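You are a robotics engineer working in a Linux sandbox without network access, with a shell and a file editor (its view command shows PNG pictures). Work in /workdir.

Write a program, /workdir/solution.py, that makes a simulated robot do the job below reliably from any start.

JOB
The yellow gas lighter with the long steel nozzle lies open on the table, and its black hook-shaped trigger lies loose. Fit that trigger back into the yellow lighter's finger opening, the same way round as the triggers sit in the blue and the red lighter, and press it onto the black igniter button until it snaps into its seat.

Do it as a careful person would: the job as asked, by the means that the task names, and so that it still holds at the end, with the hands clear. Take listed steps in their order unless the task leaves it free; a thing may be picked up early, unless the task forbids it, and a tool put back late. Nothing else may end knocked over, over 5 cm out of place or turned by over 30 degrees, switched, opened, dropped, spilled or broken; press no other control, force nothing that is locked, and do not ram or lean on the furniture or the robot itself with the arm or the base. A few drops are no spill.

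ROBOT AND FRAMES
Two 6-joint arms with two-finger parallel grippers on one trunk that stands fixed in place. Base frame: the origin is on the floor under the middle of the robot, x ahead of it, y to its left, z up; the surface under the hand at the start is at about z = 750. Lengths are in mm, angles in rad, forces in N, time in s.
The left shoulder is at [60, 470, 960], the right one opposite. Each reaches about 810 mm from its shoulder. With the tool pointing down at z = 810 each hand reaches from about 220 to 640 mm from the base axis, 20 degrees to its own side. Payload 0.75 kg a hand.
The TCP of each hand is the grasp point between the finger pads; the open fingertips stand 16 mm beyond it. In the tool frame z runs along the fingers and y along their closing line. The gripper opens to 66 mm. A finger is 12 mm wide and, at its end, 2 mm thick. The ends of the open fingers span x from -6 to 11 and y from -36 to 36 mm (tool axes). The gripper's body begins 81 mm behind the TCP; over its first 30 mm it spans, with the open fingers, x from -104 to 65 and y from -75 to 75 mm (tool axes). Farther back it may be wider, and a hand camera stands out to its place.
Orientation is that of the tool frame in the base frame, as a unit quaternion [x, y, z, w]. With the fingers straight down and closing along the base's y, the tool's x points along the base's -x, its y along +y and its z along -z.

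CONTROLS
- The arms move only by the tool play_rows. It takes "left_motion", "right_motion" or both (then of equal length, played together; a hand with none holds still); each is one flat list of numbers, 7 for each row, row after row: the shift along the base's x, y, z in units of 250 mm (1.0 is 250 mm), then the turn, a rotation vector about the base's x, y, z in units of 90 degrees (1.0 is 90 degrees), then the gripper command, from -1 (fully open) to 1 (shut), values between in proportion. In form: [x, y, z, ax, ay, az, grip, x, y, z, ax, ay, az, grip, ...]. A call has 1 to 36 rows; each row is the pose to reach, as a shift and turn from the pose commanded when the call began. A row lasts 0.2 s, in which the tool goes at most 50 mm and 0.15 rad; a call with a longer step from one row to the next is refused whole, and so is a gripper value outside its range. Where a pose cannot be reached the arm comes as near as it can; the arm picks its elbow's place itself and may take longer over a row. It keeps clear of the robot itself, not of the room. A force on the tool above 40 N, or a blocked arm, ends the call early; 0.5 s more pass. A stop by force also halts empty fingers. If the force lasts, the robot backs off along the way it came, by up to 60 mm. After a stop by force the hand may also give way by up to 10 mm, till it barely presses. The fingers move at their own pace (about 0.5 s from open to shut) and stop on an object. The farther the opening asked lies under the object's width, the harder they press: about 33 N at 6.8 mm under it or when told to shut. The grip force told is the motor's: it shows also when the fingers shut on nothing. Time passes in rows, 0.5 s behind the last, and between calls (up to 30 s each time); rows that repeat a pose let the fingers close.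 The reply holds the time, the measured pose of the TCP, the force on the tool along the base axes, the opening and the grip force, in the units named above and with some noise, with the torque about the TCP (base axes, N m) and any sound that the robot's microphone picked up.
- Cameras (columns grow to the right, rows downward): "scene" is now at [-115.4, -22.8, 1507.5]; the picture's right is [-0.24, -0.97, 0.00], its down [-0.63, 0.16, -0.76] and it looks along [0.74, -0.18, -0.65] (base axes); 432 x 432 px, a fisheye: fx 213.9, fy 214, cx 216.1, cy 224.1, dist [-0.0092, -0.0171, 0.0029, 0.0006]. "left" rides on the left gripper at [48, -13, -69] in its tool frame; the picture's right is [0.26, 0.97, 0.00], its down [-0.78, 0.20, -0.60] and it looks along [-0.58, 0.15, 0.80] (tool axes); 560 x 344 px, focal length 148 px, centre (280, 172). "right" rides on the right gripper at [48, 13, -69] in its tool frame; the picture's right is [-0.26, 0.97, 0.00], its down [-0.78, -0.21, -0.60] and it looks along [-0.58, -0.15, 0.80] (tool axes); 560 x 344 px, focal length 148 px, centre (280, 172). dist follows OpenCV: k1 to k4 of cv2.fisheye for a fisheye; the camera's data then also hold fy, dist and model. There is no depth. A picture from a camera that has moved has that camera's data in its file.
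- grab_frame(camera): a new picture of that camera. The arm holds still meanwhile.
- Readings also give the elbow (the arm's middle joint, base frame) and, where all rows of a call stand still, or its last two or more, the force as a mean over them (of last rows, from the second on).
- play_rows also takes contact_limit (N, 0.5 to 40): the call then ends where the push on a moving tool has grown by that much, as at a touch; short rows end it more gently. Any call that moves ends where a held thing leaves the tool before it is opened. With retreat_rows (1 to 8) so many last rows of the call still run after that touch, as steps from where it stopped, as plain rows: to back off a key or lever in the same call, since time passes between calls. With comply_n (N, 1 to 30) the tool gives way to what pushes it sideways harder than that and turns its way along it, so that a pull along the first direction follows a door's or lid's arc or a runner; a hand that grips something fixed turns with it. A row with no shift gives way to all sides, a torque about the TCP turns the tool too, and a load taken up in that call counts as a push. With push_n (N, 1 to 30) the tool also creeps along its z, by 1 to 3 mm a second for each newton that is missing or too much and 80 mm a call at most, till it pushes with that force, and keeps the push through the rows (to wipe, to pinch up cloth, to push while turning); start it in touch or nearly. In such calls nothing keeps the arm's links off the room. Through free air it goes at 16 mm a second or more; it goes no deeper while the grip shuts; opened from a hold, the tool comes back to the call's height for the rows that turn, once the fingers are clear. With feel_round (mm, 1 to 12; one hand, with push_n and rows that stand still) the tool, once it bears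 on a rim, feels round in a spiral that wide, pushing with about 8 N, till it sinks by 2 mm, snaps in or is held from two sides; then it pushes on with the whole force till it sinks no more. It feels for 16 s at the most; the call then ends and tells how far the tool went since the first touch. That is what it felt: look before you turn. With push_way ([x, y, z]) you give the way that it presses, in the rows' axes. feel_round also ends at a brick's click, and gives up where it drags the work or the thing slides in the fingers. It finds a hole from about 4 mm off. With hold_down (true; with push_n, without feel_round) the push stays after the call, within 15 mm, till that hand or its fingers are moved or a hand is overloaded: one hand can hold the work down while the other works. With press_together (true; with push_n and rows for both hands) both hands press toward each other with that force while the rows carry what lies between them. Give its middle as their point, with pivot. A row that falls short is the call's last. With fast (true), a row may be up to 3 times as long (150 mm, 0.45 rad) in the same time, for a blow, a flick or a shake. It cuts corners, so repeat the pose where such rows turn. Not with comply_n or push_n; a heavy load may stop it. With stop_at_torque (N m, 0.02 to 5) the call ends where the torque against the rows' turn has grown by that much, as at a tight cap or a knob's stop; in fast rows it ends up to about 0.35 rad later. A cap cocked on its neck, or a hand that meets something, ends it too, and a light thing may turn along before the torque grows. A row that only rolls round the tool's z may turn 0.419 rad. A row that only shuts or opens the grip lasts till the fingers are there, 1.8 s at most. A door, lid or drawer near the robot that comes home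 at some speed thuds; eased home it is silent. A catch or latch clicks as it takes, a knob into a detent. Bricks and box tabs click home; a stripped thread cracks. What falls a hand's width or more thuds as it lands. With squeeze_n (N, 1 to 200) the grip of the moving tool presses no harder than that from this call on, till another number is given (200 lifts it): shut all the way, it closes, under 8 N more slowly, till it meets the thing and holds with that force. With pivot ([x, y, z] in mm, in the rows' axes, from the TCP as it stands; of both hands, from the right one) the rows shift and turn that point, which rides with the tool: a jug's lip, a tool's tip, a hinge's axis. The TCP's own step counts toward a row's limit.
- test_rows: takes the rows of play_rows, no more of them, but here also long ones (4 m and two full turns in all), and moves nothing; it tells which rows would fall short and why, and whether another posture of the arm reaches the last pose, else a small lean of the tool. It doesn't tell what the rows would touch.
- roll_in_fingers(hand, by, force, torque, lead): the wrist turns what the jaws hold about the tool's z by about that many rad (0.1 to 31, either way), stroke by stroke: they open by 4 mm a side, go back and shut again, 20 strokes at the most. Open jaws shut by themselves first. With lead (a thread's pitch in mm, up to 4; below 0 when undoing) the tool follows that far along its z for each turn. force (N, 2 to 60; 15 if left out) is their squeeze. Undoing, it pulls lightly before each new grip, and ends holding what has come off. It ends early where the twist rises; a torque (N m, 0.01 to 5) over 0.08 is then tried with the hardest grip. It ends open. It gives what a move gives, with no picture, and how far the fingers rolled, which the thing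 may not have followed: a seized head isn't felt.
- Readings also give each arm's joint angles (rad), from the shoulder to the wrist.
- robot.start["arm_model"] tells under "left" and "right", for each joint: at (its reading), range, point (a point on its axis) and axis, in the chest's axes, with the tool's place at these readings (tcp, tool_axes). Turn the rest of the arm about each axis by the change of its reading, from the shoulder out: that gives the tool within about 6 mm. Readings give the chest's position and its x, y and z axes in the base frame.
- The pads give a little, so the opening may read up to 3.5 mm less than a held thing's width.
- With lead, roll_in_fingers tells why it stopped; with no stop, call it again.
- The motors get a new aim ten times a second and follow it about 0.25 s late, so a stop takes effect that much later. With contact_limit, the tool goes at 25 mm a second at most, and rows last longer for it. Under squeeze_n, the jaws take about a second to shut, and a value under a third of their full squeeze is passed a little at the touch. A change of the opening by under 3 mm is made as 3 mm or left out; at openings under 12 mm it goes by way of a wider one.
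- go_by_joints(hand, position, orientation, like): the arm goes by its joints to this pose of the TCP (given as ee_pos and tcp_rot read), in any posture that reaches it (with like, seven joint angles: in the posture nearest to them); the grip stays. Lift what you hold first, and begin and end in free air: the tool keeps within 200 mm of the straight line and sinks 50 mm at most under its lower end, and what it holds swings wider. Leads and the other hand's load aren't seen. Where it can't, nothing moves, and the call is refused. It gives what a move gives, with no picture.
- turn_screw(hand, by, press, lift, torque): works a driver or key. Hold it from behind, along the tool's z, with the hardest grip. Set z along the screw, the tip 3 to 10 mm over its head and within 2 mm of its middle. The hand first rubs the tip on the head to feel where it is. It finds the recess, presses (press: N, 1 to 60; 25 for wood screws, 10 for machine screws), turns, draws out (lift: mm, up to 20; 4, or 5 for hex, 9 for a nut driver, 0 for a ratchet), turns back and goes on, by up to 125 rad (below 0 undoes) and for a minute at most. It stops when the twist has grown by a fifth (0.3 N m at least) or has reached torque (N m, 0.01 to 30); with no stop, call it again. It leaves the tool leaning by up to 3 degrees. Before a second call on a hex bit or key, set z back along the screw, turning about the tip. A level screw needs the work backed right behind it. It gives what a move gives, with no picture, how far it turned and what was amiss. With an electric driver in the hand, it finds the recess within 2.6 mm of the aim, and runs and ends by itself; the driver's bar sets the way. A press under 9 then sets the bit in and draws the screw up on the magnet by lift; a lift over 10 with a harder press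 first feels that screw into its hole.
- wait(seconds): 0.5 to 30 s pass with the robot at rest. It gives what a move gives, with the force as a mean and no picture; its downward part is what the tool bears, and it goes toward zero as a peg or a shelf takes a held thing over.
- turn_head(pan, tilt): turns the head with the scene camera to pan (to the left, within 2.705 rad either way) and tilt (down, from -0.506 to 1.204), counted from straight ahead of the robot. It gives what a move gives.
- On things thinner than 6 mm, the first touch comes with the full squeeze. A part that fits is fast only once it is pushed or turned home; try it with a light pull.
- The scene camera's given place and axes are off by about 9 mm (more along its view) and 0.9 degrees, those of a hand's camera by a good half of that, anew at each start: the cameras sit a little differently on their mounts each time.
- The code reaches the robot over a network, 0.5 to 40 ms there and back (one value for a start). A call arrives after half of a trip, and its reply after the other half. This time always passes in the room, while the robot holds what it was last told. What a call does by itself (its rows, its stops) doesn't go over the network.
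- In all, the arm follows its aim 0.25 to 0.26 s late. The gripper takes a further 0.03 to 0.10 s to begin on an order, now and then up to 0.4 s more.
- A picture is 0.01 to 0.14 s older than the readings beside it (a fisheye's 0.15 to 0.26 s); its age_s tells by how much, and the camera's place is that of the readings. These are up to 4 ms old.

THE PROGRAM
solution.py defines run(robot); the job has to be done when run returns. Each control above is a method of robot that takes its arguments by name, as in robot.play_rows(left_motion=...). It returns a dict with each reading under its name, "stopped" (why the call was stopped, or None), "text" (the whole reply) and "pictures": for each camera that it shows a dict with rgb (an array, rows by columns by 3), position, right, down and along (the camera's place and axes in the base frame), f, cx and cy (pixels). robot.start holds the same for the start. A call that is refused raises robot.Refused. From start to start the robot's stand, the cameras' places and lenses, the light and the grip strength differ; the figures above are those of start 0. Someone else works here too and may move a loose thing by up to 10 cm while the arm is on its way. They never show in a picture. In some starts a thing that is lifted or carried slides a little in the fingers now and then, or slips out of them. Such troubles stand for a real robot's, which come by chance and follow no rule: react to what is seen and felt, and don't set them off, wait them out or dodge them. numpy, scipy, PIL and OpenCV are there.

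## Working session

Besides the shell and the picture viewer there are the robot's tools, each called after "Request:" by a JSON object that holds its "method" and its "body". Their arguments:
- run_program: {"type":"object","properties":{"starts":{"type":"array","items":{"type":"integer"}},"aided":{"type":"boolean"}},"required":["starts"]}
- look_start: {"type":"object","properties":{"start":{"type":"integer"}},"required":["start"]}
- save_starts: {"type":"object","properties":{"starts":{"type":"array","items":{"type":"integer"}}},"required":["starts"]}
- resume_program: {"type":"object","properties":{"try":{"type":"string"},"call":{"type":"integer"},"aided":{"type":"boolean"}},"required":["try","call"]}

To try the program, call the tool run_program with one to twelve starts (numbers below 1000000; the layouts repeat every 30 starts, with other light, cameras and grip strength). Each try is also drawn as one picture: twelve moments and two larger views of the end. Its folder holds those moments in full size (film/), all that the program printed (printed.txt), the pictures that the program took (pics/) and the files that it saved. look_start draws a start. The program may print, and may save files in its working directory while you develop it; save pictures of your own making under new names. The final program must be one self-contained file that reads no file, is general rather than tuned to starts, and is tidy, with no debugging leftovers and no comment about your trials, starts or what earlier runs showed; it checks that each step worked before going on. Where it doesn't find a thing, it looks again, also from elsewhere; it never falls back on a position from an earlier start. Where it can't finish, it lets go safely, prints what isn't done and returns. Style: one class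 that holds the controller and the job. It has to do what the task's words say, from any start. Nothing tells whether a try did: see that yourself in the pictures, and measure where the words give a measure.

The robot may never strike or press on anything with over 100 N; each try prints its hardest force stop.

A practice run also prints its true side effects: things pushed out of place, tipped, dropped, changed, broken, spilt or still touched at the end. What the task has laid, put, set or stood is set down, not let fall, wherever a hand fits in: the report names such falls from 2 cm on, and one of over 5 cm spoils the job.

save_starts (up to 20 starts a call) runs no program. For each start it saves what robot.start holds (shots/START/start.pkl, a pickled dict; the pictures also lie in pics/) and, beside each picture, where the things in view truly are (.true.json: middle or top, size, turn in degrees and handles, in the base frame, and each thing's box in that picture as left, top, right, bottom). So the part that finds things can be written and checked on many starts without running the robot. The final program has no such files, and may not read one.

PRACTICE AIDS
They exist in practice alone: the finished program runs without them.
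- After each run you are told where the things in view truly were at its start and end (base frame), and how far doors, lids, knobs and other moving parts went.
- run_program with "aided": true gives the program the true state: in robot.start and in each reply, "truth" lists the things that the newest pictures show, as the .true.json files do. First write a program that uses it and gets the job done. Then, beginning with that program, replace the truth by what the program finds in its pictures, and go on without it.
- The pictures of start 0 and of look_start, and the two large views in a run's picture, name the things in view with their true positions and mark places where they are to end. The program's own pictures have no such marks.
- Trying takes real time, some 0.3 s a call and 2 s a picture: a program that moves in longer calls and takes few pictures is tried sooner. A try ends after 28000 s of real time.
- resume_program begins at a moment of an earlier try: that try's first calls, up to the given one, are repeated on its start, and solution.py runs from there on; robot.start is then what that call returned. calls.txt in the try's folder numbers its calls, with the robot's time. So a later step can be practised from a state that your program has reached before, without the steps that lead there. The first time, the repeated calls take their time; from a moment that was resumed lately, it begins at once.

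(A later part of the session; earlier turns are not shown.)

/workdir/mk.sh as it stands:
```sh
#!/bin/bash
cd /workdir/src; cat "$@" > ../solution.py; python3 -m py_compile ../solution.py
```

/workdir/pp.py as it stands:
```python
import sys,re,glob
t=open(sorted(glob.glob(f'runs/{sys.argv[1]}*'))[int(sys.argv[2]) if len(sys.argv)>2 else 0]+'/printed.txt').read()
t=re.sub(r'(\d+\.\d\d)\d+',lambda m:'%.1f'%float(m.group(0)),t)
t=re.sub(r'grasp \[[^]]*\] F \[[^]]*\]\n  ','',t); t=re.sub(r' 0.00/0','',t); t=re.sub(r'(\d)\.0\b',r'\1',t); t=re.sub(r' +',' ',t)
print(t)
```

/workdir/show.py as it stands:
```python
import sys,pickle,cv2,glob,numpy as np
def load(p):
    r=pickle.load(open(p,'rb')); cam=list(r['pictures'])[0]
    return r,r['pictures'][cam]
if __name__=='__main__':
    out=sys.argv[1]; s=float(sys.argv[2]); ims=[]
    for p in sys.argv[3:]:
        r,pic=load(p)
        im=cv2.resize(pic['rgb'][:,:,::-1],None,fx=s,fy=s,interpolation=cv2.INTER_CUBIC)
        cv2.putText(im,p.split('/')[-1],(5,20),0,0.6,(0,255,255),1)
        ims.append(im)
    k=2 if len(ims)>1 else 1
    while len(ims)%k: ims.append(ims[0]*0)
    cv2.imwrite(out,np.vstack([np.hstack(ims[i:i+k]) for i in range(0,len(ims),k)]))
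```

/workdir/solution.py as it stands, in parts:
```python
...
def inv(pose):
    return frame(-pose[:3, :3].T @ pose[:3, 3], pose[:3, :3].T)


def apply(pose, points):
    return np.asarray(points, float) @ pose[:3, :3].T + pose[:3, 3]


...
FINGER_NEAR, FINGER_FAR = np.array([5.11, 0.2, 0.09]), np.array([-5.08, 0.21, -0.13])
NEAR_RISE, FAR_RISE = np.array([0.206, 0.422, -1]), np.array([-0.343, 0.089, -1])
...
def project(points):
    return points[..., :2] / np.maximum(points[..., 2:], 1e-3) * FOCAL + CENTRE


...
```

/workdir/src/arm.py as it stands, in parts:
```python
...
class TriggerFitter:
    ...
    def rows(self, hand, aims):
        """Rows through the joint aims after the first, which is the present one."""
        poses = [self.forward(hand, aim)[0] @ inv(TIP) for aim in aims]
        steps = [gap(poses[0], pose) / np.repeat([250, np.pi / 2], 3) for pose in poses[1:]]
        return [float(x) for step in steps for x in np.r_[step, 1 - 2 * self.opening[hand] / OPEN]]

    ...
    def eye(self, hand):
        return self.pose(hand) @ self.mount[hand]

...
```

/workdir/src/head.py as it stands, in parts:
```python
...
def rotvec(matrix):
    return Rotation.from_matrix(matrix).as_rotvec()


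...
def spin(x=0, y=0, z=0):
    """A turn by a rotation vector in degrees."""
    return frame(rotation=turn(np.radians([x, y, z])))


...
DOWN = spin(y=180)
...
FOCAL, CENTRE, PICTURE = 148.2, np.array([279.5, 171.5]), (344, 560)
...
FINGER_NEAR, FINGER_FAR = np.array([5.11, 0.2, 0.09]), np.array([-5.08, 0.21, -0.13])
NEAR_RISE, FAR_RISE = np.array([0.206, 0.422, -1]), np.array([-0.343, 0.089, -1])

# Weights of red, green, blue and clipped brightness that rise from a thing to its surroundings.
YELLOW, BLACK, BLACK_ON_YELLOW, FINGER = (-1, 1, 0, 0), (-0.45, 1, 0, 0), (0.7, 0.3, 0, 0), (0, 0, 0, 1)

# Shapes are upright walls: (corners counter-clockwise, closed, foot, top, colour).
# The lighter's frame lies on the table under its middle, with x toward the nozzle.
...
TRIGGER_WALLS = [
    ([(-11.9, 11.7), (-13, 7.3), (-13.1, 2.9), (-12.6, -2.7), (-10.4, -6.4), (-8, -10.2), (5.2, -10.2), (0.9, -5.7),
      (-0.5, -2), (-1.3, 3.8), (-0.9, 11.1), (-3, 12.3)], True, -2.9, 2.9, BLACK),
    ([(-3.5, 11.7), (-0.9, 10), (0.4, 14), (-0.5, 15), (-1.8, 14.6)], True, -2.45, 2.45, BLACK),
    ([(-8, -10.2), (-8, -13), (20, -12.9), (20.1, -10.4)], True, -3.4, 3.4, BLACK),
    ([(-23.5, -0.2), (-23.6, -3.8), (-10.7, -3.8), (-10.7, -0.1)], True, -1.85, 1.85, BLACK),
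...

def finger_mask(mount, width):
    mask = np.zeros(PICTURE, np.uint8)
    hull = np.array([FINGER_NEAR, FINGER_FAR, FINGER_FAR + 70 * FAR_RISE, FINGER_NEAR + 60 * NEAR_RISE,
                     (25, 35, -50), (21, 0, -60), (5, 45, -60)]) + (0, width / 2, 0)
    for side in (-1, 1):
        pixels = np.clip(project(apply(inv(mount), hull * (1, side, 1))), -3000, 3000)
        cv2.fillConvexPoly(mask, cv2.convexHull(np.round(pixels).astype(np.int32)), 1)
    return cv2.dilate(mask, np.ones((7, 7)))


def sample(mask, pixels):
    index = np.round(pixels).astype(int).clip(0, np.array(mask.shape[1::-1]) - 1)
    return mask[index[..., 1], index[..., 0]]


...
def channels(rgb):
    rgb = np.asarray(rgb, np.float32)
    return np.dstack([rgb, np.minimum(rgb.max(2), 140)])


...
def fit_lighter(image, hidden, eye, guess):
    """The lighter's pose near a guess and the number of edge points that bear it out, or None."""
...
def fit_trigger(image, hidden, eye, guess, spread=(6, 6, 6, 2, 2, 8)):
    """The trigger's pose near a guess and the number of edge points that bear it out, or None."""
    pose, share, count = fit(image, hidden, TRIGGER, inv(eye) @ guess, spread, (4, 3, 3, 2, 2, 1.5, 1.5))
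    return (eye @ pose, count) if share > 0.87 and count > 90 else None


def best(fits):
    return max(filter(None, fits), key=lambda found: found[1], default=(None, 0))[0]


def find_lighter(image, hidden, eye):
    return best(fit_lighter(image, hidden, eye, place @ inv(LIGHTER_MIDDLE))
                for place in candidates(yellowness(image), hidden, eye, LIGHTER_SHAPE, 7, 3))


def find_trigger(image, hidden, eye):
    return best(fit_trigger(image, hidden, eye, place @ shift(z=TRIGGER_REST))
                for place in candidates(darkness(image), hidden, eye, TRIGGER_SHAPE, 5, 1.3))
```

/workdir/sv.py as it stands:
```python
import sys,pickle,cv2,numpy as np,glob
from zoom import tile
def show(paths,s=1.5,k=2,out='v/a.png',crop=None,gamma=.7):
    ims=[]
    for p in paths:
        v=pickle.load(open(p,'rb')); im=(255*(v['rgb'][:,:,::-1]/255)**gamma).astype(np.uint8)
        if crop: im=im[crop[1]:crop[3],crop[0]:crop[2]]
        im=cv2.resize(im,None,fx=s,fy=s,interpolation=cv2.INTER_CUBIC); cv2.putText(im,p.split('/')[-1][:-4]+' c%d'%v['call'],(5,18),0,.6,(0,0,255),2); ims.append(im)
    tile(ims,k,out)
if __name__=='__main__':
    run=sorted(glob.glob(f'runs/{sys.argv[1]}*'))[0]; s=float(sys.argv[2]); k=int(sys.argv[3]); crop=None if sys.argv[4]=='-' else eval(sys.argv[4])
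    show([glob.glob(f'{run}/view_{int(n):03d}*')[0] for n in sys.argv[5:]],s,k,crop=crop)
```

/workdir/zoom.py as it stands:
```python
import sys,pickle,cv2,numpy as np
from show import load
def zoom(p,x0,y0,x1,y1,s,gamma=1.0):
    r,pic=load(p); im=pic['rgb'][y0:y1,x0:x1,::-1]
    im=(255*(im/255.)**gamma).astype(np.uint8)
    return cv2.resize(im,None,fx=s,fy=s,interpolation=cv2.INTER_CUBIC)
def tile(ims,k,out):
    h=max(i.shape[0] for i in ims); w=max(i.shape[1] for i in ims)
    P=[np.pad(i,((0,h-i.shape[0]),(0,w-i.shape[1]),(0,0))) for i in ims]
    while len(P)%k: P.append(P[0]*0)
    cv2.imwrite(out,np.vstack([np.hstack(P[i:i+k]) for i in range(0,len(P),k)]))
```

Request:
{"method": "resume_program", "body": {"try": "036_start0", "call": 205, "aided": true}}

```text
start 0: the program ran to its end; ended at 219 s after 67 calls; force stops 0; side effects: lighter was pushed out of place; lighter is still touched; picture: runs/037_start0/film.png
truly, at the start (base frame, mm): yellow lighter igniter button middle [277.0, 111.0, 759.0], slid to -0.0 (shut 0.0, open 4.0); lighter trigger middle [385.0, 13.0, 754.0], turned -90.0 degrees; ignition wire middle [305.0, 108.0, 761.0]; gas lighter middle [331.0, 105.0, 757.0], turned 0.0 degrees; gas hose middle [298.0, 105.0, 756.0]; yellow lighter gas lever middle [266.0, 101.0, 761.0], slid to -0.0 (shut 0.0, open 4.0); tape roll middle [572.0, 345.0, 763.0], turned -70.0 degrees; lighter cover middle [548.0, 184.0, 755.0], turned 58.0 degrees; small screwdriver middle [575.0, -7.0, 758.0], turned 51.0 degrees; tweezers middle [505.0, 476.0, 754.0], turned -8.0 degrees; lighter cover middle [525.0, -243.0, 764.0], turned 3.0 degrees; lighter trigger middle [548.0, -239.0, 759.0], turned -90.0 degrees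; gas lighter middle [581.0, -240.0, 757.0], turned 3.0 degrees; pliers middle [498.0, 562.0, 758.0], turned -22.0 degrees; tape tile middle [635.0, 425.0, 751.0], turned -82.0 degrees; lighter collar middle [640.0, -16.0, 759.0], turned -174.0 degrees
truly, at the end (base frame, mm): yellow lighter igniter button middle [307.0, 119.0, 759.0], slid to -0.0 (shut 0.0, open 4.0); lighter trigger middle [310.0, 96.0, 759.0], turned -178.0 degrees; gas lighter middle [320.0, 66.0, 757.0], turned -69.0 degrees; gas hose middle [307.0, 98.0, 756.0]; ignition wire middle [312.0, 92.0, 757.0]; small screwdriver middle [575.0, -7.0, 758.0], turned 51.0 degrees; nozzle insulator middle [537.0, 45.0, 754.0], turned -62.0 degrees; lighter cover middle [548.0, 184.0, 755.0], turned 58.0 degrees; lighter cover middle [525.0, -243.0, 764.0], turned 3.0 degrees; lace mat middle [600.0, 100.0, 750.0], its own corners [[476.0, 273.0, 750.0], [476.0, -73.0, 750.0], [724.0, -74.0, 750.0], [724.0, 273.0, 750.0]], 100% lying open; lighter cover middle [535.0, -317.0, 764.0], turned -4.0 degrees; tape roll middle [572.0, 345.0, 763.0], turned -70.0 degrees; tweezers middle [505.0, 476.0, 754.0], turned -8.0 degrees
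truly, parts that move: yellow lighter igniter button slides from 0 (shut) to 4 (open) mm: -0 at the start, -0 to 0.8 on the way, -0 at the end; yellow lighter gas lever slides from 0 (shut) to 4 (open) mm: -0 at the start, -0 to -0 on the way, -0 at the end; yellow lighter flame lever turns from -14 (shut) to 14 (open) degrees: 0 at the start, 0 to 0 on the way, 0 at the end
lt 1 [755.0, 763.0] L [319.0, 69.0, 757.0] -70.0 1 btn 0.8 gas -0.0
31  FL [ 8.2  1.1 -3. ] FR [-1.7  0.7  0.9] pl [ -5.7 318.1 762.5] pr [153.9 317.7 754.9]
   TRUE  rel [-30.3   1.5   2. ] yaw -7.299999999999997 tilt 1 [755.0, 763.0] L [319.0, 69.0, 757.0] -70.0 1 btn -0.0 gas -0.0
33  FL [ 7.4  1.  -7.3] FR [-0.  -0.6  0.7] pl [-10.5 317.3 768.7] pr [154.  317.7 754.8]
   TRUE  rel [-30.3   1.5   2. ] yaw -7.299999999999997 tilt 1 [755.0, 763.0] L [319.0, 69.0, 757.0] -70.0 1 btn -0.0 gas -0.0
38  err [ 0.8 -1.1  1.5 -1.9  0.2 -6.5] 0.84/102 0.76/139 grasp  F [ 4.1 -7.6  0.1]
   TRUE  rel [-31.3   1.8   2. ] yaw -7.299999999999997 tilt 1 [755.0, 763.0] L [319.0, 68.0, 757.0] -70.0 1 btn None gas None
39  err [ 0.7 -0.6  2.2 -0.5 -0.5 -6.2] 0.84/101 0.74/136 grasp  F [ 4.1 -7.6  0.1]
   TRUE  rel [-31.3   1.8   2. ] yaw -7.299999999999997 tilt 1 [755.0, 763.0] L [319.0, 68.0, 757.0] -70.0 1 btn None gas None
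KEPT in after call 39
   TRUE  rel [-30.3   1.5   2. ] yaw -7.299999999999997 tilt 1 [755.0, 764.0] L [319.0, 68.0, 757.0] -70.0 1 btn -0.0 gas None
0.0
   TRUE  rel [-31.6   1.4   2. ] yaw -8.299999999999997 tilt 1 [755.0, 764.0] L [320.0, 66.0, 757.0] -69.0 1 btn None gas None
56  FL [ 0.6  0.4 -4.1] FR [0.7 0.4 1.7] pl [  5.1 339.6 763.7] pr [155.9 318.9 754.1]
   TRUE  rel [-31.6   1.4   2. ] yaw -8.299999999999997 tilt 1 [755.0, 764.0] L [320.0, 66.0, 757.0] -69.0 1 btn None gas None
58  FL [ 2.   1.1 -6.2] FR [1.1 0.3 1.2] pl [  3.3 339.1 763.9] pr [155.9 318.9 754. ]
   TRUE  rel [-31.6   1.4   2. ] yaw -8.299999999999997 tilt 1 [755.0, 764.0] L [320.0, 66.0, 757.0] -69.0 1 btn None gas None
60  FL [ 1.5  0.3 -8.4] FR [ 0.2 -1.8  1.2] pl [  1.1 338.5 764.9] pr [155.9 318.9 754. ]
   TRUE  rel [-31.6   1.4   2. ] yaw -8.299999999999997 tilt 1 [755.0, 764.0] L [320.0, 66.0, 757.0] -69.0 1 btn None gas None
62  FL [ 1.8  0.4 -8.5] FR [-0.4 -0.8  1.3] pl [  1.4 338.7 768.7] pr [155.9 318.9 754. ]
   TRUE  rel [-31.6   1.4   2. ] yaw -8.299999999999997 tilt 1 [755.0, 764.0] L [320.0, 66.0, 757.0] -69.0 1 btn None gas None
64  FL [-0.1  0.4 -8.5] FR [ 0.2 -0.3  1.5] pl [  1.  338.3 772.4] pr [155.8 318.8 753.9]
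   TRUE  rel [-31.6   1.4   2. ] yaw -8.299999999999997 tilt 1 [755.0, 764.0] L [320.0, 66.0, 757.0] -69.0 1 btn -0.0 gas None
66  FL [-0.2 -0.2 -8.5] FR [-0.2  0.7  1.6] pl [  0.9 338.4 775.1] pr [155.8 318.8 753.9]
   TRUE  rel [-31.6   1.4   2. ] yaw -8.299999999999997 tilt 1 [755.0, 764.0] L [320.0, 66.0, 757.0] -69.0 1 btn -0.0 gas None
```

```bash
cd /workdir; python3 pp.py 037 | head -52
```

```text
1 [-1.9 -9.9 7.1] FL [ 5.2 2.2 -5.8] FR [-1.1 -0.1 0.7] pl [ 8.9 319.4 767.4] pr [154.9 318.1 754.4]
3 [ -1.1 -10.2 7.6] FL [10.2 3. -2.5] FR [ 0.2 -0.2 0.9] pl [ 11.3 319.8 767.5] pr [154.9 318.1 754.4]
5 [ 1.3 -9.8 7.6] FL [11.1 1.9 -2.2] FR [-0.7 -0.6 1.6] pl [ 10.1 319.2 765.9] pr [155. 318.1 754.4]
7 [ 0.1 -10.3 6. ] FL [12.2 3.2 0.8] FR [-0.9 0. 1.3] pl [ 9.5 319.2 764.3] pr [155.1 318.1 754.3]
9 [ -0.5 -10.4 4.4] FL [11.5 1.8 3.8] FR [-0.2 -0.8 1.3] pl [ 9.7 319.2 764.2] pr [155.2 318.2 754.3]
11 [ -0.3 -10.3 4.3] FL [11.3 0.9 5. ] FR [-0. -0.1 0.9] pl [ 9.9 319.3 764.2] pr [155.3 318.3 754.3]
13 [ -0.1 -10.2 4.3] FL [10.5 1.8 8.7] FR [ 0.1 -0.3 1.6] pl [ 10.2 319.5 764.1] pr [155.4 318.4 754.3]
15 [ 0.2 -10.1 4.2] FL [8.7 0.6 9.9] FR [-0.6 0.3 1.5] pl [ 10.3 319.6 764. ] pr [155.8 318.6 754.1]
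17 [ 0.3 -9.9 4.1] FL [ 8.6 -1.2 14.2] FR [0. 0.6 1.6] pl [ 10.3 319.9 763.8] pr [155.9 318.8 754.1]
 call 19 TEXT ['heard: snap'] {'heard': 'snap'}
19 [ 0.3 -9.7 3.9] FL [ 8.1 0.6 17.5] FR [0.4 0.2 1.4] pl [ 10.6 320. 763.1] pr [156.2 318.9 754.1]
21 [ 0.6 -9.6 3.2] FL [ 7.8 1.5 19.5] FR [ 1.2 -0. 1.8] pl [ 10.8 320.1 763. ] pr [156.2 319. 754.3]
23 [ 0.8 -9.5 3.1] FL [ 8.1 -0. 21.3] FR [-0.2 1.4 1.4] pl [ 10.9 320.2 763.1] pr [156.4 319. 754.3]
25 [ 0.9 -9.3 3.2] FL [ 8.4 1.5 24. ] FR [ 0.2 -0.1 1.8] pl [ 11. 320.3 763. ] pr [156.4 319.1 754.3]
27 [ 1. -9.2 3.1] FL [10.2 1.4 27.5] FR [ 0.5 -0.2 1.9] pl [ 11.1 320.5 763. ] pr [156.5 319.2 754.4]
time_s: 189.4
left_ee_pos: [300.7, 100.3, 779.2]
left_tcp_rot: [1, 0.2, 0, 0]
left_ft_force: [4.9, -9.1, 27.5]
left_mean force: [4.44, -9.34, 28.21]
left_ft_torque: [0.14, 0.16, 0.04]
left_grip_width: 0
left_grip_force: 17.3
left_joint angles: [1, 0.5, 0, 1.8, -0, 0.7, -1.8]
left_elbow: [169.9, 296.9, 1187]
right_ee_pos: [356.2, -41.8, 770.2]
right_tcp_rot: [0.8, -0.6, -0.2, -0.1]
right_ft_force: [0, -0.5, 1.9]
right_mean force: [0.36, -0.35, 2.51]
right_ft_torque: [-0.07, -0.02, -0.11]
right_grip_width: 9.3
right_grip_force: 33.2
right_joint angles: [0.8, 0.7, 0, 1.55, 0.7, 0.8, -1.6]
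right_elbow: [234, -295.1, 1140.9]
left joints allow a turn about the tool's z of: [1.2, -4.7]
right joints allow a turn about the tool's z of: [4.5, -1.4]
chest position: [-0.2, 0, 959.9]
chest axes: [[1, 0, 0], [0, 1, 0], [-0, -0, 1]]
head pan, tilt: [-0.2, 0.7]
29 FL [14.1 1.2 7.1] FR [-2.5 0.5 0.9] pl [ 7.2 320. 763.2] pr [153.9 317.8 754.9]
 TRUE rel [-31.6 0.9 2. ] yaw -7.3 tilt 1 [755, 763] L [319, 69, 757] -70 1 btn 0.8 gas -0
31 FL [ 8.2 1.1 -3. ] FR [-1.7 0.7 0.9] pl [ -5.7 318.1 762.5] pr [153.9 317.7 754.9]
 TRUE rel [-30.3 1.5 2. ] yaw -7.3 tilt 1 [755, 763] L [319, 69, 757] -70 1 btn -0 gas -0
33 FL [ 7.4 1. -7.3] FR [-0. -0.6 0.7] pl [-10.5 317.3 768.7] pr [154. 317.7 754.8]
 TRUE rel [-30.3 1.5 2. ] yaw -7.3 tilt 1 [755, 763] L [319, 69, 757] -70 1 btn -0 gas -0
38 err [ 0.8 -1.1 1.5 -1.9 0.2 -6.5] 0.84/102 0.76/139 grasp F [ 4.1 -7.6 0.1]
 TRUE rel [-31.3 1.8 2. ] yaw -7.3 tilt 1 [755, 763] L [319, 68, 757] -70 1 btn None gas None
39 err [ 0.7 -0.6 2.2 -0.5 -0.5 -6.2] 0.84/101 0.74/136 grasp F [ 4.1 -7.6 0.1]
 TRUE rel [-31.3 1.8 2. ] yaw -7.3 tilt 1 [755, 763] L [319, 68, 757] -70 1 btn None gas None
KEPT in after call 39
 TRUE rel [-30.3 1.5 2. ] yaw -7.3 tilt 1 [755, 764] L [319, 68, 757] -70 1 btn -0 gas None
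0
```

```bash
cd /workdir
cat src/x9.py src/x10.py; python3 pp.py 025 0 | head -30; python3 pp.py 027 | head -12
```

```text
GRASP = shift(-6.5, 9.8, -1.0) @ spin(z=-90-8) @ DOWN
def run(robot):
    c=X(robot); c.L={}; c.G=None; c.T=None
    for h in HANDS: c.mount[h],sh=find_mount(channels(robot.start['pictures'][h]['rgb']),h,c.width(h))
    print(deg(c.mount['left']))
    c.move('right',shift(300,-250,920)@DOWN)
    h='left'
    c.move(h,shift(320,80,920)@DOWN); c.see_lighter(h); print(deg(c.L[h]))
    c.move(h,shift(400,20,860)@DOWN); c.see_trigger(h)
    c.opening[h]=26
    c.move(h,shift(z=45)@c.T@GRASP); c.see_trigger(h)
    for up in (25,14,6,2):
        g=c.T@shift(z=up)@GRASP; c.move(h,g,5) if up>20 else None; ok=c.settle(h,g,(.7,1)); c.say(h,g,f'up{up} {ok}'); c.see_trigger(h)
    c.keep('around')
    for k in range(5):
        c.push(h,[0,0,-2.5]); c.see_trigger(h)
GRASP = shift(-6.5, 9.8, 0) @ spin(z=-90-8) @ DOWN
def run(robot):
    c=X(robot); c.L={}; c.G=None; c.T=None; c.verbose=False
    for h in HANDS: c.mount[h],sh=find_mount(channels(robot.start['pictures'][h]['rgb']),h,c.width(h))
    c.move('right',shift(300,-250,920)@DOWN)
    h='left'; log=[]
    def touch(g):
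        zs=[]
        for k in range(14):
            c.move(h,shift(z=-2.5)@c.pose(h),2); zs.append(c.pose(h)[2,3])
            if len(zs)>2 and zs[-3]-zs[-1]<.5: break
        c.look(h); log.append(('touch',c.n,zs[-1])); print('touch',np.array(zs),c.force(h))
        c.move(h,shift(z=25)@c.pose(h),8)
    c.move(h,shift(320,80,920)@DOWN); c.see_lighter(h)
    c.move(h,c.L[h]@shift(70,-90,110)@DOWN); c.see_trigger(h)
    c.opening[h]=30
    c.move(h,shift(z=65)@c.T@GRASP); c.see_trigger(h); log.append(('T',c.n,c.T))
    for up in (45,28,14):
        g=c.T@shift(z=up)@GRASP; c.move(h,g,6); c.settle(h,g,(1.5,2),2); c.see_trigger(h); log.append(('T',c.n,c.T))
    touch(g); c.move(h,shift(z=25)@c.pose(h),8)
    P=shift(-38,8,0)@spin(z=-90)@DOWN; c.opening[h]=12
    for up in (75,55,38,25):
        g=c.L[h]@shift(z=up)@P; c.move(h,g,12); c.settle(h,g,(1.5,2),2)
        im=c.look(h); c.L[h]=best([fit_lighter(im,c.hidden(h),c.eye(h),c.L[h])]) if up<70 else find_lighter(im,c.hidden(h),c.eye(h))
        print('L',deg(c.L[h])); log.append(('L',c.n,c.L[h]))
    g=c.L[h]@shift(0,-48,25)@P; c.move(h,g,8); g=shift(z=-12)@g; c.move(h,g,5); touch(g)
    pickle.dump(log,open('cal.pkl','wb'))
 trigger [384.62 19.39 752.28 3.32 -0.45 11.35] in hand [ -6.59 18.26 -106.5 -0.08 -0.84 -85.4 ] ([385, 13, 754], -90, 0)
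 trigger [386.16 15.47 747.4 -1.04 -0.83 11.51] in hand [ 3.53 0.42 -67.41 2.86 4.8 -0.05] ([385, 13, 754], -90, 0)
 trigger [387.7 15.02 747.92 -1.8 -0.39 11.66] in hand [ 0.38 -1.97 -43.4 -0.64 0.61 0.18] ([385, 13, 754], -90, 0)
 trigger [388.2 14.33 747.95 -2.07 0.62 11.3 ] in hand [ 2.05 -0.94 -26.08 -1.71 0.03 -0.8 ] ([385, 13, 754], -90, 0)
 trigger [388.24 14.08 749.14 -1.71 0.97 11.36] in hand [ 1.21 -0.94 -12.52 -0.11 -0.42 -0.28] ([385, 13, 754], -90, 0)
touch [761.07 756.88 755.77 753.57 751.17 751.17 751.06] [ 7.1 -9.6 14. ]
L [332.98 110.9 749.61 -0.5 1.16 -0.72]
L [334.05 109.4 748.03 -0.61 1.54 -1.03]
L [333.72 109.27 749.6 -0.61 1.14 -0.72]
Traceback (most recent call last):
 File "solution.py", line 609, in run
 print('L',deg(c.L[h])); log.append(('L',c.n,c.L[h]))
 ~~~^^^^^^^^
 File "solution.py", line 512, in deg
 def deg(T): return np.r_[T[:3,3], np.degrees(rotvec(T[:3,:3]))]
 ~^^^^^^
TypeError: 'NoneType' object is not subscriptable

up [386.96 17.56 755.18 -0.73 0.96 11.06] 1.00/113 grasp [-1.1 1. 4.4 -0.1 -0.8 -0.4] [385, 13, 754] -90 0
False
at [386.54 17.6 755.18 -0.86 1.04 11.07] 1.00/118 grasp [-0.2 -0.9 0.5 0.6 -0.2 0.3] [385, 13, 754] -90 0
True
at [386.56 17.43 755.19 -1.18 1.07 11.06] 1.00/119 grasp [ 0.1 0.3 -0.3 0.3 0.1 -0. ] [385, 13, 754] -90 0
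11.5
gripped [386.56 17.43 755.19 -1.18 1.07 11.06] grasp [ 1.6 -0.6 -0.5 0.7 0.5 -0. ] [383, 13, 754] -90 0
lifted [386.09 17.92 779.83 -0.85 1.21 10.98] grasp [ 1.6 -0.6 -0.5 0.7 0.5 -0. ] [383, 14, 779] -90 0
26 err [ 8.4 -3.1 30.5 -0.8 -0.4 0.2] 0.96/191 TRUE rel [-24. 1. 33.] yaw -1.3 tilt 0 [786, 794] L [331, 105, 757] 0 0 btn -0 gas -0
35 up12 True err [ 5.4 -0.2 11.7 -1.1 -0.6 0.7] 0.96/97 TRUE rel [-27. 3. 14.] yaw -1.3 tilt 0 [767, 775] L [331, 105, 757] 0 0 btn -0 gas None
KEPT hover after call 35
40 x6 up6 False err [ 5.3 -0.5 5.9 -0.3 0. 0.9] 1.00/67 TRUE rel [-27. 3. 9.] yaw -0.3 tilt 1 [761, 770] L [331, 105, 757] 0 0 btn -0 gas None
```

```bash
cd /workdir; cat t4.py | head -40; python3 - <<'EOF'
import pickle,numpy as np
np.set_printoptions(precision=3,suppress=True,linewidth=150)
for s in (0,1,2,3,7,11):
    d=pickle.load(open(f'shots/{s}/start.pkl','rb'))
    print(s,d['left_ee_pos'],d['right_ee_pos'],d['chest position'],d['left_grip_width'])
print(d.keys()); print(np.array(d['arm_model']['left']['range']).T); print(np.array(d['arm_model']['right']['range']).T)
print({k:(v if k!='rgb' else v.shape) for k,v in d['pictures']['scene'].items()})
EOF
```

```text
import pickle,numpy as np,sys
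from solution import *
class R: start=pickle.load(open('shots/0/start.pkl','rb'))
c=TriggerFitter(R)
np.set_printoptions(precision=2,suppress=True,linewidth=220)
print(c.chain['right']['range'].T); print(c.chain['right']['point']); print(c.chain['right']['axis'])
def ik(h,g):
    q=c.angles(h); s=c.pose(h); st=gap(s,g)
    for k in range(1,9): q,m=c.inverse(h,advance(s,st*k/8),q)
    return q,m
for L in ((331,105),(381,105),(381,55),(381,5)):
  for xn in (60,120):
    for lean in (20,30,40,50,60):
        out=[]
        for ly in (-20,0,20):
            g=shift(L[0]+xn,L[1]-5,757)@spin(x=lean)@spin(y=ly)@DOWN
            q,m=ik('right',g); out.append('%5.1f %.2f %5.2f %5.2f'%(size(m[:3]),q[1],q[3],q[4]))
        print(L,xn,lean,' | '.join(out))
0 [390.5, 303.7, 1008.9] [347.5, -67.2, 1002.7] [0.1, 0.1, 959.9] 65.9
1 [333.7, 118.6, 989.6] [401.4, -192.0, 959.8] [-0.2, -0.1, 960.0] 66.1
2 [364.7, 254.4, 958.6] [347.2, -68.9, 970.6] [0.1, -0.0, 960.1] 65.9
3 [366.3, 202.7, 1039.3] [334.2, -114.4, 978.0] [-0.1, -0.1, 960.1] 65.9
7 [378.5, 176.4, 991.1] [383.7, -165.7, 945.7] [-0.1, 0.1, 959.8] 65.9
11 [328.1, 133.4, 997.3] [317.1, -157.8, 1033.0] [-0.2, 0.0, 960.1] 66.0
dict_keys(['stopped', 'text', 'time_s', 'left_ee_pos', 'left_tcp_rot', 'left_ft_force', 'left_ft_torque', 'left_grip_width', 'left_grip_force', 'left_joint angles', 'left_elbow', 'right_ee_pos', 'right_tcp_rot', 'right_ft_force', 'right_ft_torque', 'right_grip_width', 'right_grip_force', 'right_joint angles', 'right_elbow', 'chest position', 'chest axes', 'head pan, tilt', 'pictures', 'arm_model'])
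[[-3.054 -1.815  0.     0.035 -3.054 -1.833 -3.054]
 [ 3.054  1.222  0.     3.107  3.054  2.199  3.054]]
[[-3.054 -1.815  0.     0.035 -3.054 -1.833 -3.054]
 [ 3.054  1.222  0.     3.107  3.054  2.199  3.054]]
{'position': array([-117.3,   36.4, 1512.4]), 'right': array([ 0.376, -0.927,  0.   ]), 'down': array([-0.563, -0.229, -0.794]), 'along': array([ 0.736,  0.299, -0.608]), 'f': 213.9, 'cx': 216.1, 'cy': 224.1, 'fy': 214.0, 'dist': array([-0.009, -0.017,  0.003,  0.001]), 'model': 'fisheye', 'age_s': 0.218, 'rgb': (432, 432, 3)}
```

```bash
cd /workdir; ls runs/027_start0/view* | head -8; rm -f v/a.png; python3 - <<'EOF'
import glob
from sv import show
v=sorted(glob.glob('runs/027_start0/view*left*'))
show([v[2],v[3],v[4],v[6]],5,2,crop=(210,110,370,220))
EOF
```

```text
runs/027_start0/view_008_left.pkl
runs/027_start0/view_009_left.pkl
runs/027_start0/view_010_left.pkl
runs/027_start0/view_011_left.pkl
runs/027_start0/view_012_left.pkl
runs/027_start0/view_013_left.pkl
runs/027_start0/view_014_left.pkl
runs/027_start0/view_015_left.pkl
```

View /workdir/v/a.png

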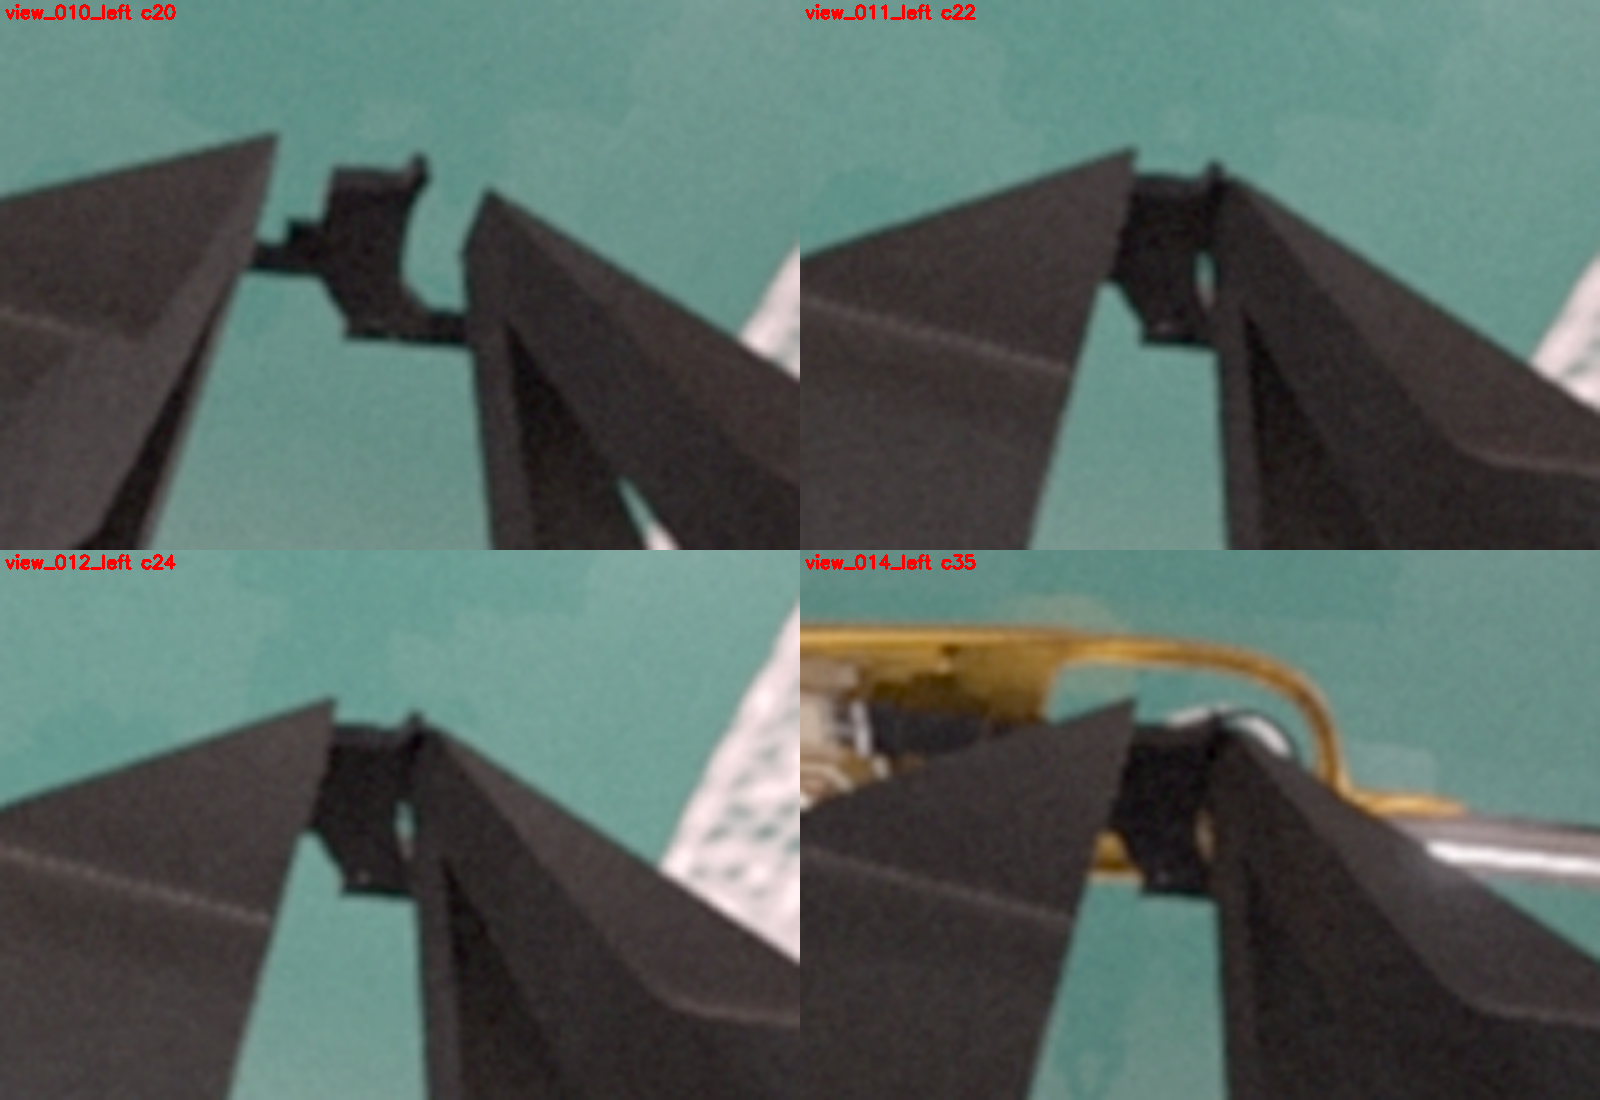

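```bash
cd /workdir; cat > t8.py <<'EOF'
import pickle,glob,cv2,numpy as np
from solution import *
from zoom import tile
def polys(mount,width,hull):
    out=[]
    for side in (-1,1):
        h=(np.array(hull,float)+(0,width/2,0))*(1,side,1)
        out.append(cv2.convexHull(np.clip(project(apply(inv(mount),h)),-3000,3000).astype(np.float32))[:,0])
    return out
old=[FINGER_NEAR, FINGER_FAR, FINGER_FAR + 70 * FAR_RISE, FINGER_NEAR + 60 * NEAR_RISE,(25, 35, -50), (21, 0, -60), (5, 45, -60)]
new=[FINGER_NEAR, FINGER_FAR, FINGER_FAR + 70 * FAR_RISE, FINGER_NEAR + 60 * NEAR_RISE,(25, 35, -50), (17.5, 5, -60), (5, 45, -60)]
ims=[]
for p in ['runs/027_start0/view_012_left.pkl','runs/027_start0/view_010_left.pkl','runs/036_start0/view_081_left.pkl','runs/028_start0/view_026_right.pkl']:
    v=pickle.load(open(p,'rb')); s=2.4
    im=cv2.resize((255*(v['rgb'][:,:,::-1]/255)**.7).astype(np.uint8),None,fx=s,fy=s,interpolation=cv2.INTER_CUBIC)
    for hull,col in ((old,(0,0,255)),(new,(0,255,255))):
        for q in polys(v['mount'],v['width'],hull): cv2.polylines(im,[np.round(((q+.5)*s-.5)*16).astype(np.int32)],True,col,1,cv2.LINE_AA,4)
    ims.append(im[240:760,280:1080])
tile(ims,2,'v/a.png')
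EOF
rm -f v/a.png; python3 t8.py
```

```text
(no output)
```

View /workdir/v/a.png

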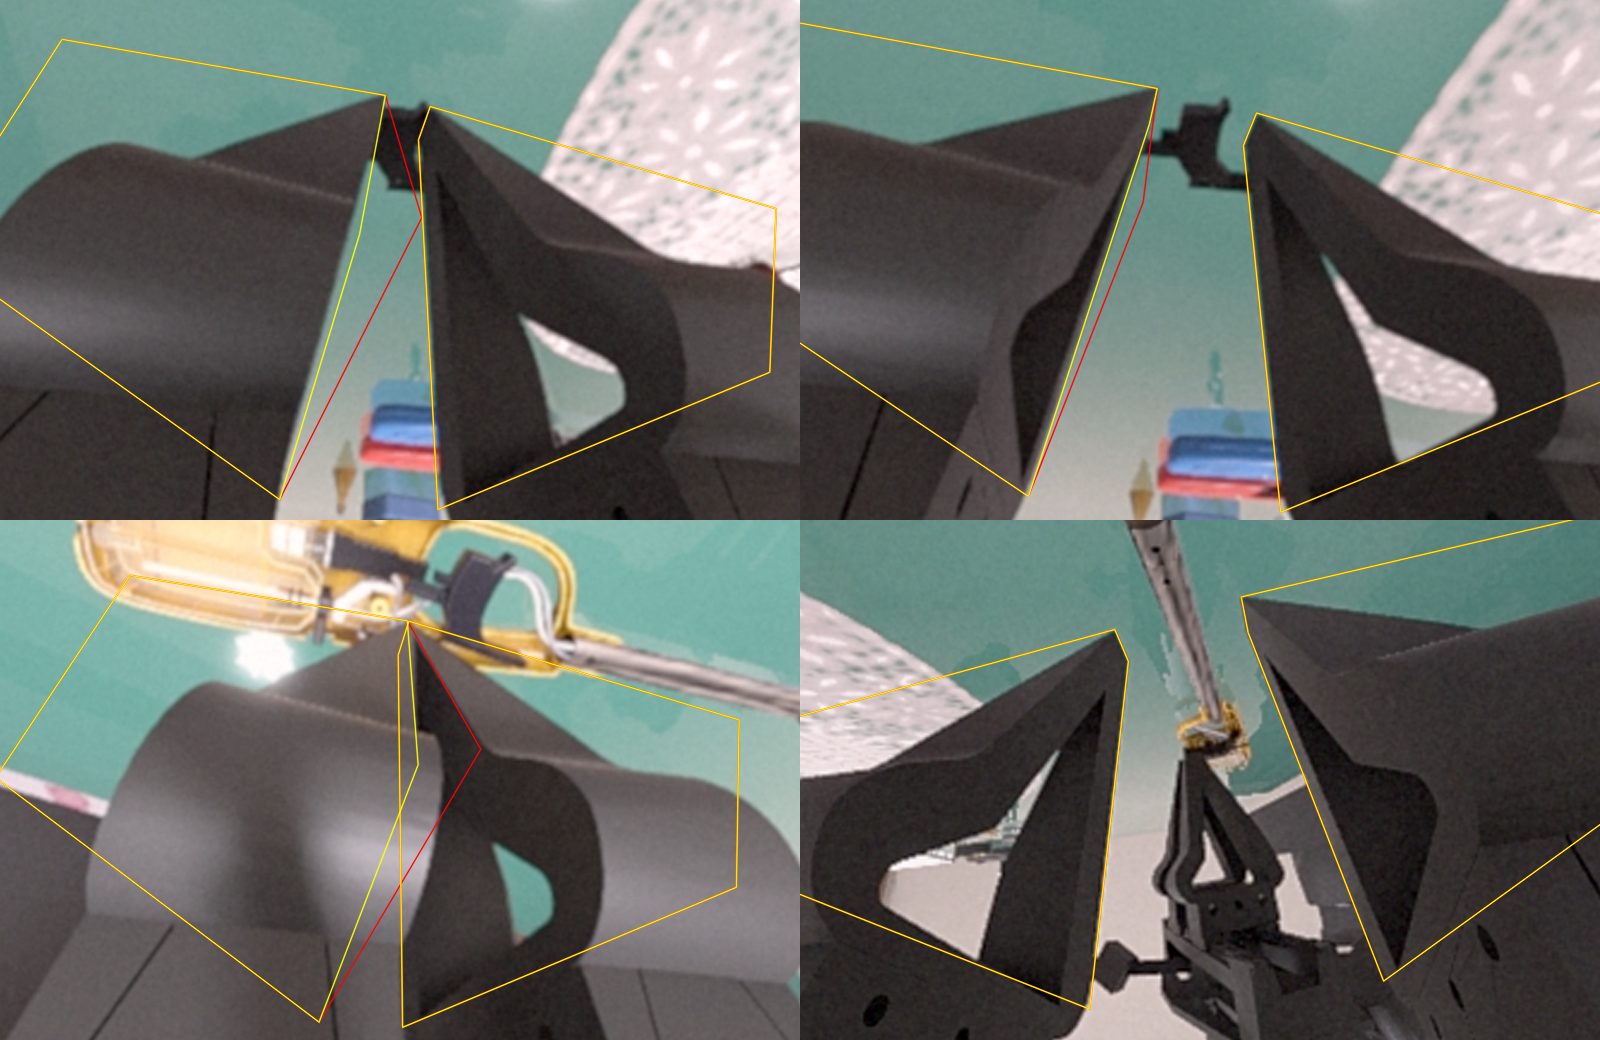

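```bash
cd /workdir; cat > t8.py <<'EOF'
import pickle,glob,cv2,numpy as np
from solution import *
from zoom import tile
def polys(mount,width,hull):
    out=[]
    for side in (-1,1):
        h=(np.array(hull,float)+(0,width/2,0))*(1,side,1)
        out.append(cv2.convexHull(np.clip(project(apply(inv(mount),h)),-3000,3000).astype(np.float32))[:,0])
    return out
tip=[FINGER_NEAR, FINGER_FAR, FINGER_FAR + 80 * FAR_RISE, FINGER_NEAR + 46 * NEAR_RISE,(14.6, 7, -46)]
kn=[(14.6, 7, -45),(14.6,20,-45),(17,30,-48),(18,36,-56),(18,38,-66),(18,50,-85),(-32,50,-85),(-32,7.5,-85),(17,11,-62)]
ims=[]
for p in ['runs/027_start0/view_012_left.pkl','runs/027_start0/view_010_left.pkl','runs/036_start0/view_081_left.pkl','runs/028_start0/view_026_right.pkl',sorted(glob.glob('runs/032_start0/view*left*'))[-1],sorted(glob.glob('runs/025_start4/view*left*'))[0]]:
    v=pickle.load(open(p,'rb')); s=1.4
    im=cv2.resize((255*(v['rgb'][:,:,::-1]/255)**.7).astype(np.uint8),None,fx=s,fy=s,interpolation=cv2.INTER_CUBIC)
    for hull,col in ((tip,(0,0,255)),(kn,(0,255,255))):
        for q in polys(v['mount'],v['width'],hull): cv2.polylines(im,[np.round(((q+.5)*s-.5)*16).astype(np.int32)],True,col,1,cv2.LINE_AA,4)
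    ims.append(im[130:])
tile(ims,2,'v/a.png')
EOF
rm -f v/a.png; python3 t8.py
```

```text
(no output)
```

View /workdir/v/a.png

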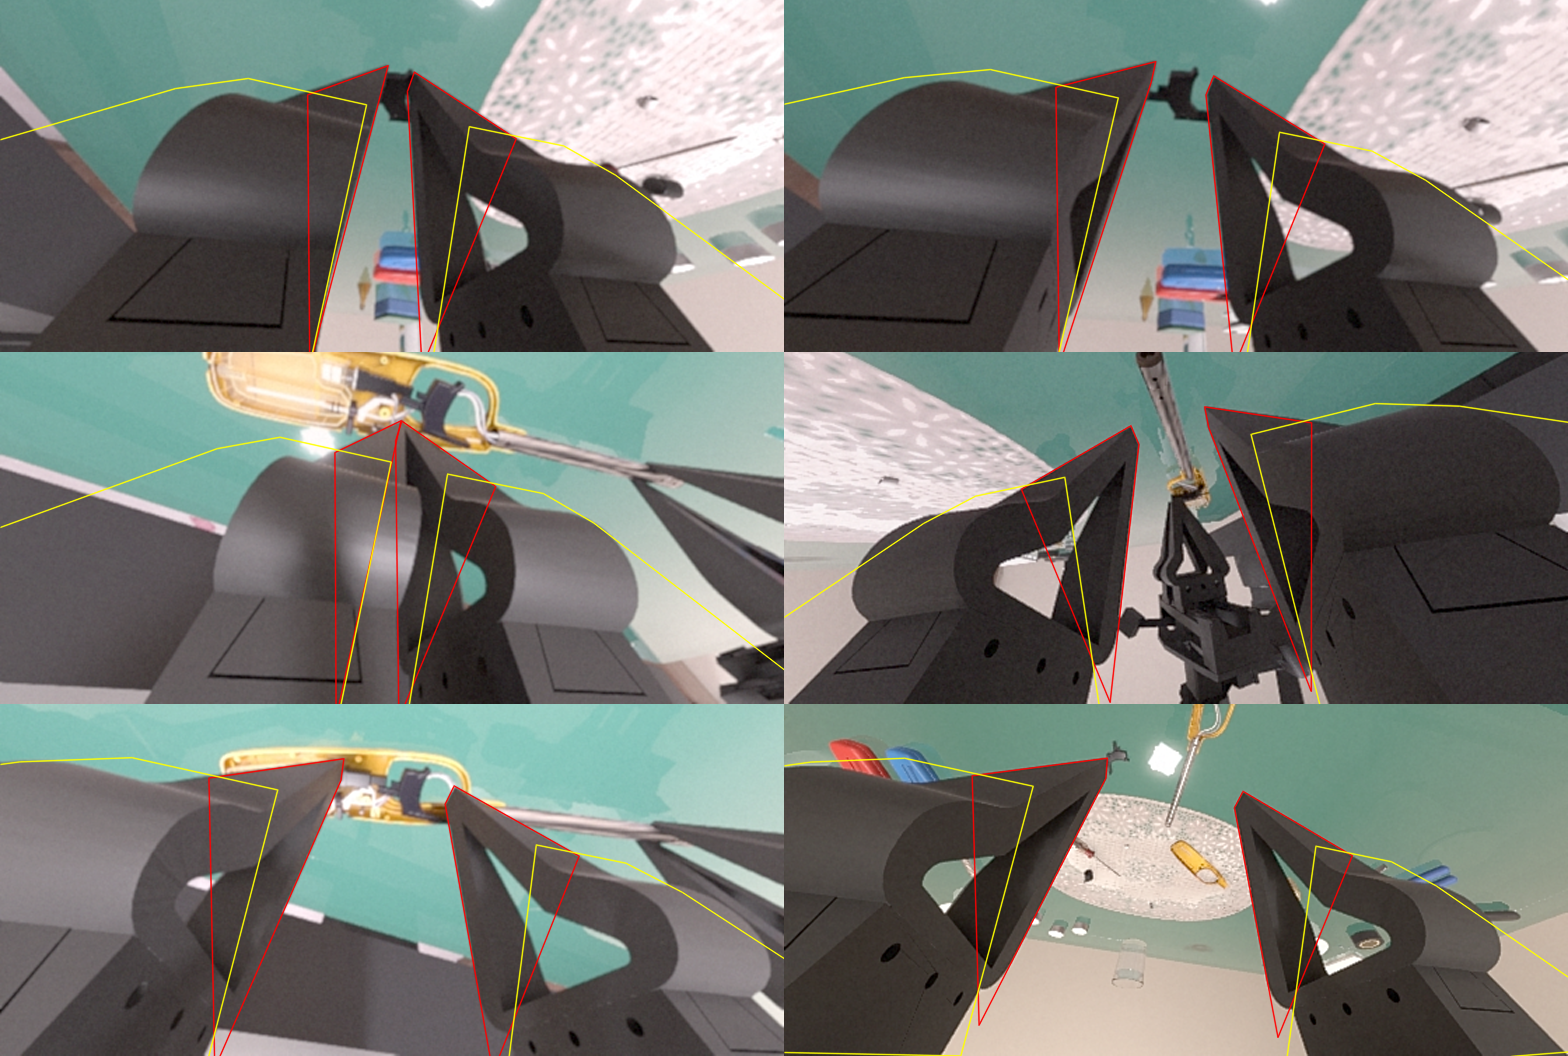

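```bash
cd /workdir; cp -r src src_old; python3 - <<'EOF'
s=open('src/head.py').read()
a=s.index("def finger_mask"); b=s.index("def sample")
s=s[:a]+'''def finger_mask(mount, width):
    mask = np.zeros(PICTURE, np.uint8)
    for part in FINGER_PARTS:
        for side in (-1, 1):
            corners = (np.array(part) + (0, width / 2, 0)) * (1, side, 1)
            pixels = np.clip(project(apply(inv(mount), corners)), -3000, 3000)
            cv2.fillConvexPoly(mask, cv2.convexHull(np.round(pixels).astype(np.int32)), 1)
    return cv2.dilate(mask, np.ones((5, 5)))


'''+s[b:]
s=s.replace('''-0.343, 0.089, -1])
''','''-0.343, 0.089, -1])
FINGER_PARTS = (
    [FINGER_NEAR, FINGER_FAR, FINGER_FAR + 80 * FAR_RISE, FINGER_NEAR + 48 * NEAR_RISE, (15, 7.3, -48)],
    [(14, 7, -48), (14, 20, -48), (16, 29, -52), (17, 34, -60), (17, 36, -70), (17, 46, -88), (-32, 46, -88), (-32, 7.5, -85)],
)
''')
open('src/head.py','w').write(s)
EOF
./mk.sh head.py arm.py; cat > t9.py <<'EOF'
import pickle,glob,cv2,numpy as np,re
from solution import *
np.set_printoptions(precision=2,suppress=True,linewidth=200)
def deg(T): return np.r_[T[:3,3], np.degrees(rotvec(T[:3,:3]))]
pts=np.vstack([w[0] for w in TRIGGER_WALLS])
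for a in (10.7,3,-4,-7.3): print(a,np.ptp(pts@spin(z=a)[:2,:2].T,axis=0))
for run in sorted(glob.glob('runs/025_start*')):
    t=open(run+'/printed.txt').read(); zt=float(re.findall(r'touch \[([^]]*)\]',t)[0].split()[-1]); print(run,zt)
    T=None;L=None; rows=[]
    for p in sorted(glob.glob(run+'/view*')):
        v=pickle.load(open(p,'rb')); im=channels(v['rgb']); eye=v['pose']@v['mount']; hid=finger_mask(v['mount'],v['width'])
        n=int(p.split('view_')[1][:3])
        if 3<=n<=7:
            T=best([fit_trigger(im,hid,eye,T)]) if T is not None else None
            if T is None: T=find_trigger(im,hid,eye)
            if T is not None: rows.append((eye[2,3]-zt-4,eye[2,3]-T[2,3]))
        if n>=8:
            L=best([fit_lighter(im,hid,eye,L)]) if L is not None else None
            if L is None: L=find_lighter(im,hid,eye)
            if L is not None: print('   L',n,round(eye[2,3]-zt-9,1),round(eye[2,3]-apply(L,(-40,0,9))[2],1),deg(L)[3:])
    r=np.array(rows); print('   T true',r[:,0],'est-true',r[:,1]-r[:,0],np.polyfit(r[:,0]-86,r[:,1]-r[:,0],1))
EOF
python3 t9.py
```

```text
10.7 [45.1  28.91]
3 [44.11 28.35]
-4 [43.13 29.26]
-7.3 [42.51 30.28]
runs/025_start0 751.06
   L 8 158.4 159.1 [-1.78  1.25 -0.7 ]
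   L 9 127.5 129.1 [-2.69  1.8  -1.01]
   L 10 108.9 110.1 [-2.05  1.6  -0.72]
   L 11 98.7 100.3 [-2.72  1.58 -0.93]
   T true [145.82 118.1  100.15  88.35  77.37] est-true [7.6  7.3  7.2  5.98 5.23] [0.03 6.01]
runs/025_start12 748.16
   L 8 158.1 156.8 [-1.23 -1.23 -1.26]
   L 9 133.7 133.5 [-1.11 -1.31 -1.33]
   L 10 113.9 113.7 [-1.3  -1.28 -1.33]
   L 11 101.6 101.7 [-1.52 -1.2  -1.59]
   T true [147.15 129.04 108.81  98.07  82.68] est-true [4.56 3.32 2.75 2.21 1.45] [0.05 1.61]
runs/025_start2 749.97
   L 8 151.8 151.4 [-2.5   1.96  2.92]
   L 9 125.6 125.6 [-2.65  1.92  2.86]
   L 10 111.7 112.1 [-2.48  1.77  3.  ]
   L 11 98.9 99.3 [-2.42  1.48  3.13]
   T true [140.04 122.08 101.87  90.93  76.48] est-true [5.51 5.32 4.56 4.12 3.37] [0.03 3.89]
runs/025_start4 748.48
   L 8 164.1 164.1 [ 0.76  0.47 -1.42]
   L 9 137.4 137.3 [ 0.94  0.42 -1.55]
   L 10 120.2 120.0 [ 1.31  0.42 -1.67]
   L 11 107.7 107.6 [ 0.76  0.43 -1.7 ]
   T true [161.72 134.38 116.52 101.75  87.89] est-true [3.97 3.68 3.18 2.67 2.29] [0.02 2.35]
runs/025_start8 751.91
   L 8 158.6 158.9 [-1.78  1.87 -3.14]
   L 9 130.1 130.6 [-1.59  1.85 -3.34]
   L 10 113.7 114.1 [-1.99  1.75 -3.26]
   L 11 101.5 101.9 [-2.18  1.67 -3.21]
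   T true [147.62 127.07 110.    97.38  81.3 ] est-true [3.64 3.05 2.84 2.78 1.94] [0.02 2.25]
```

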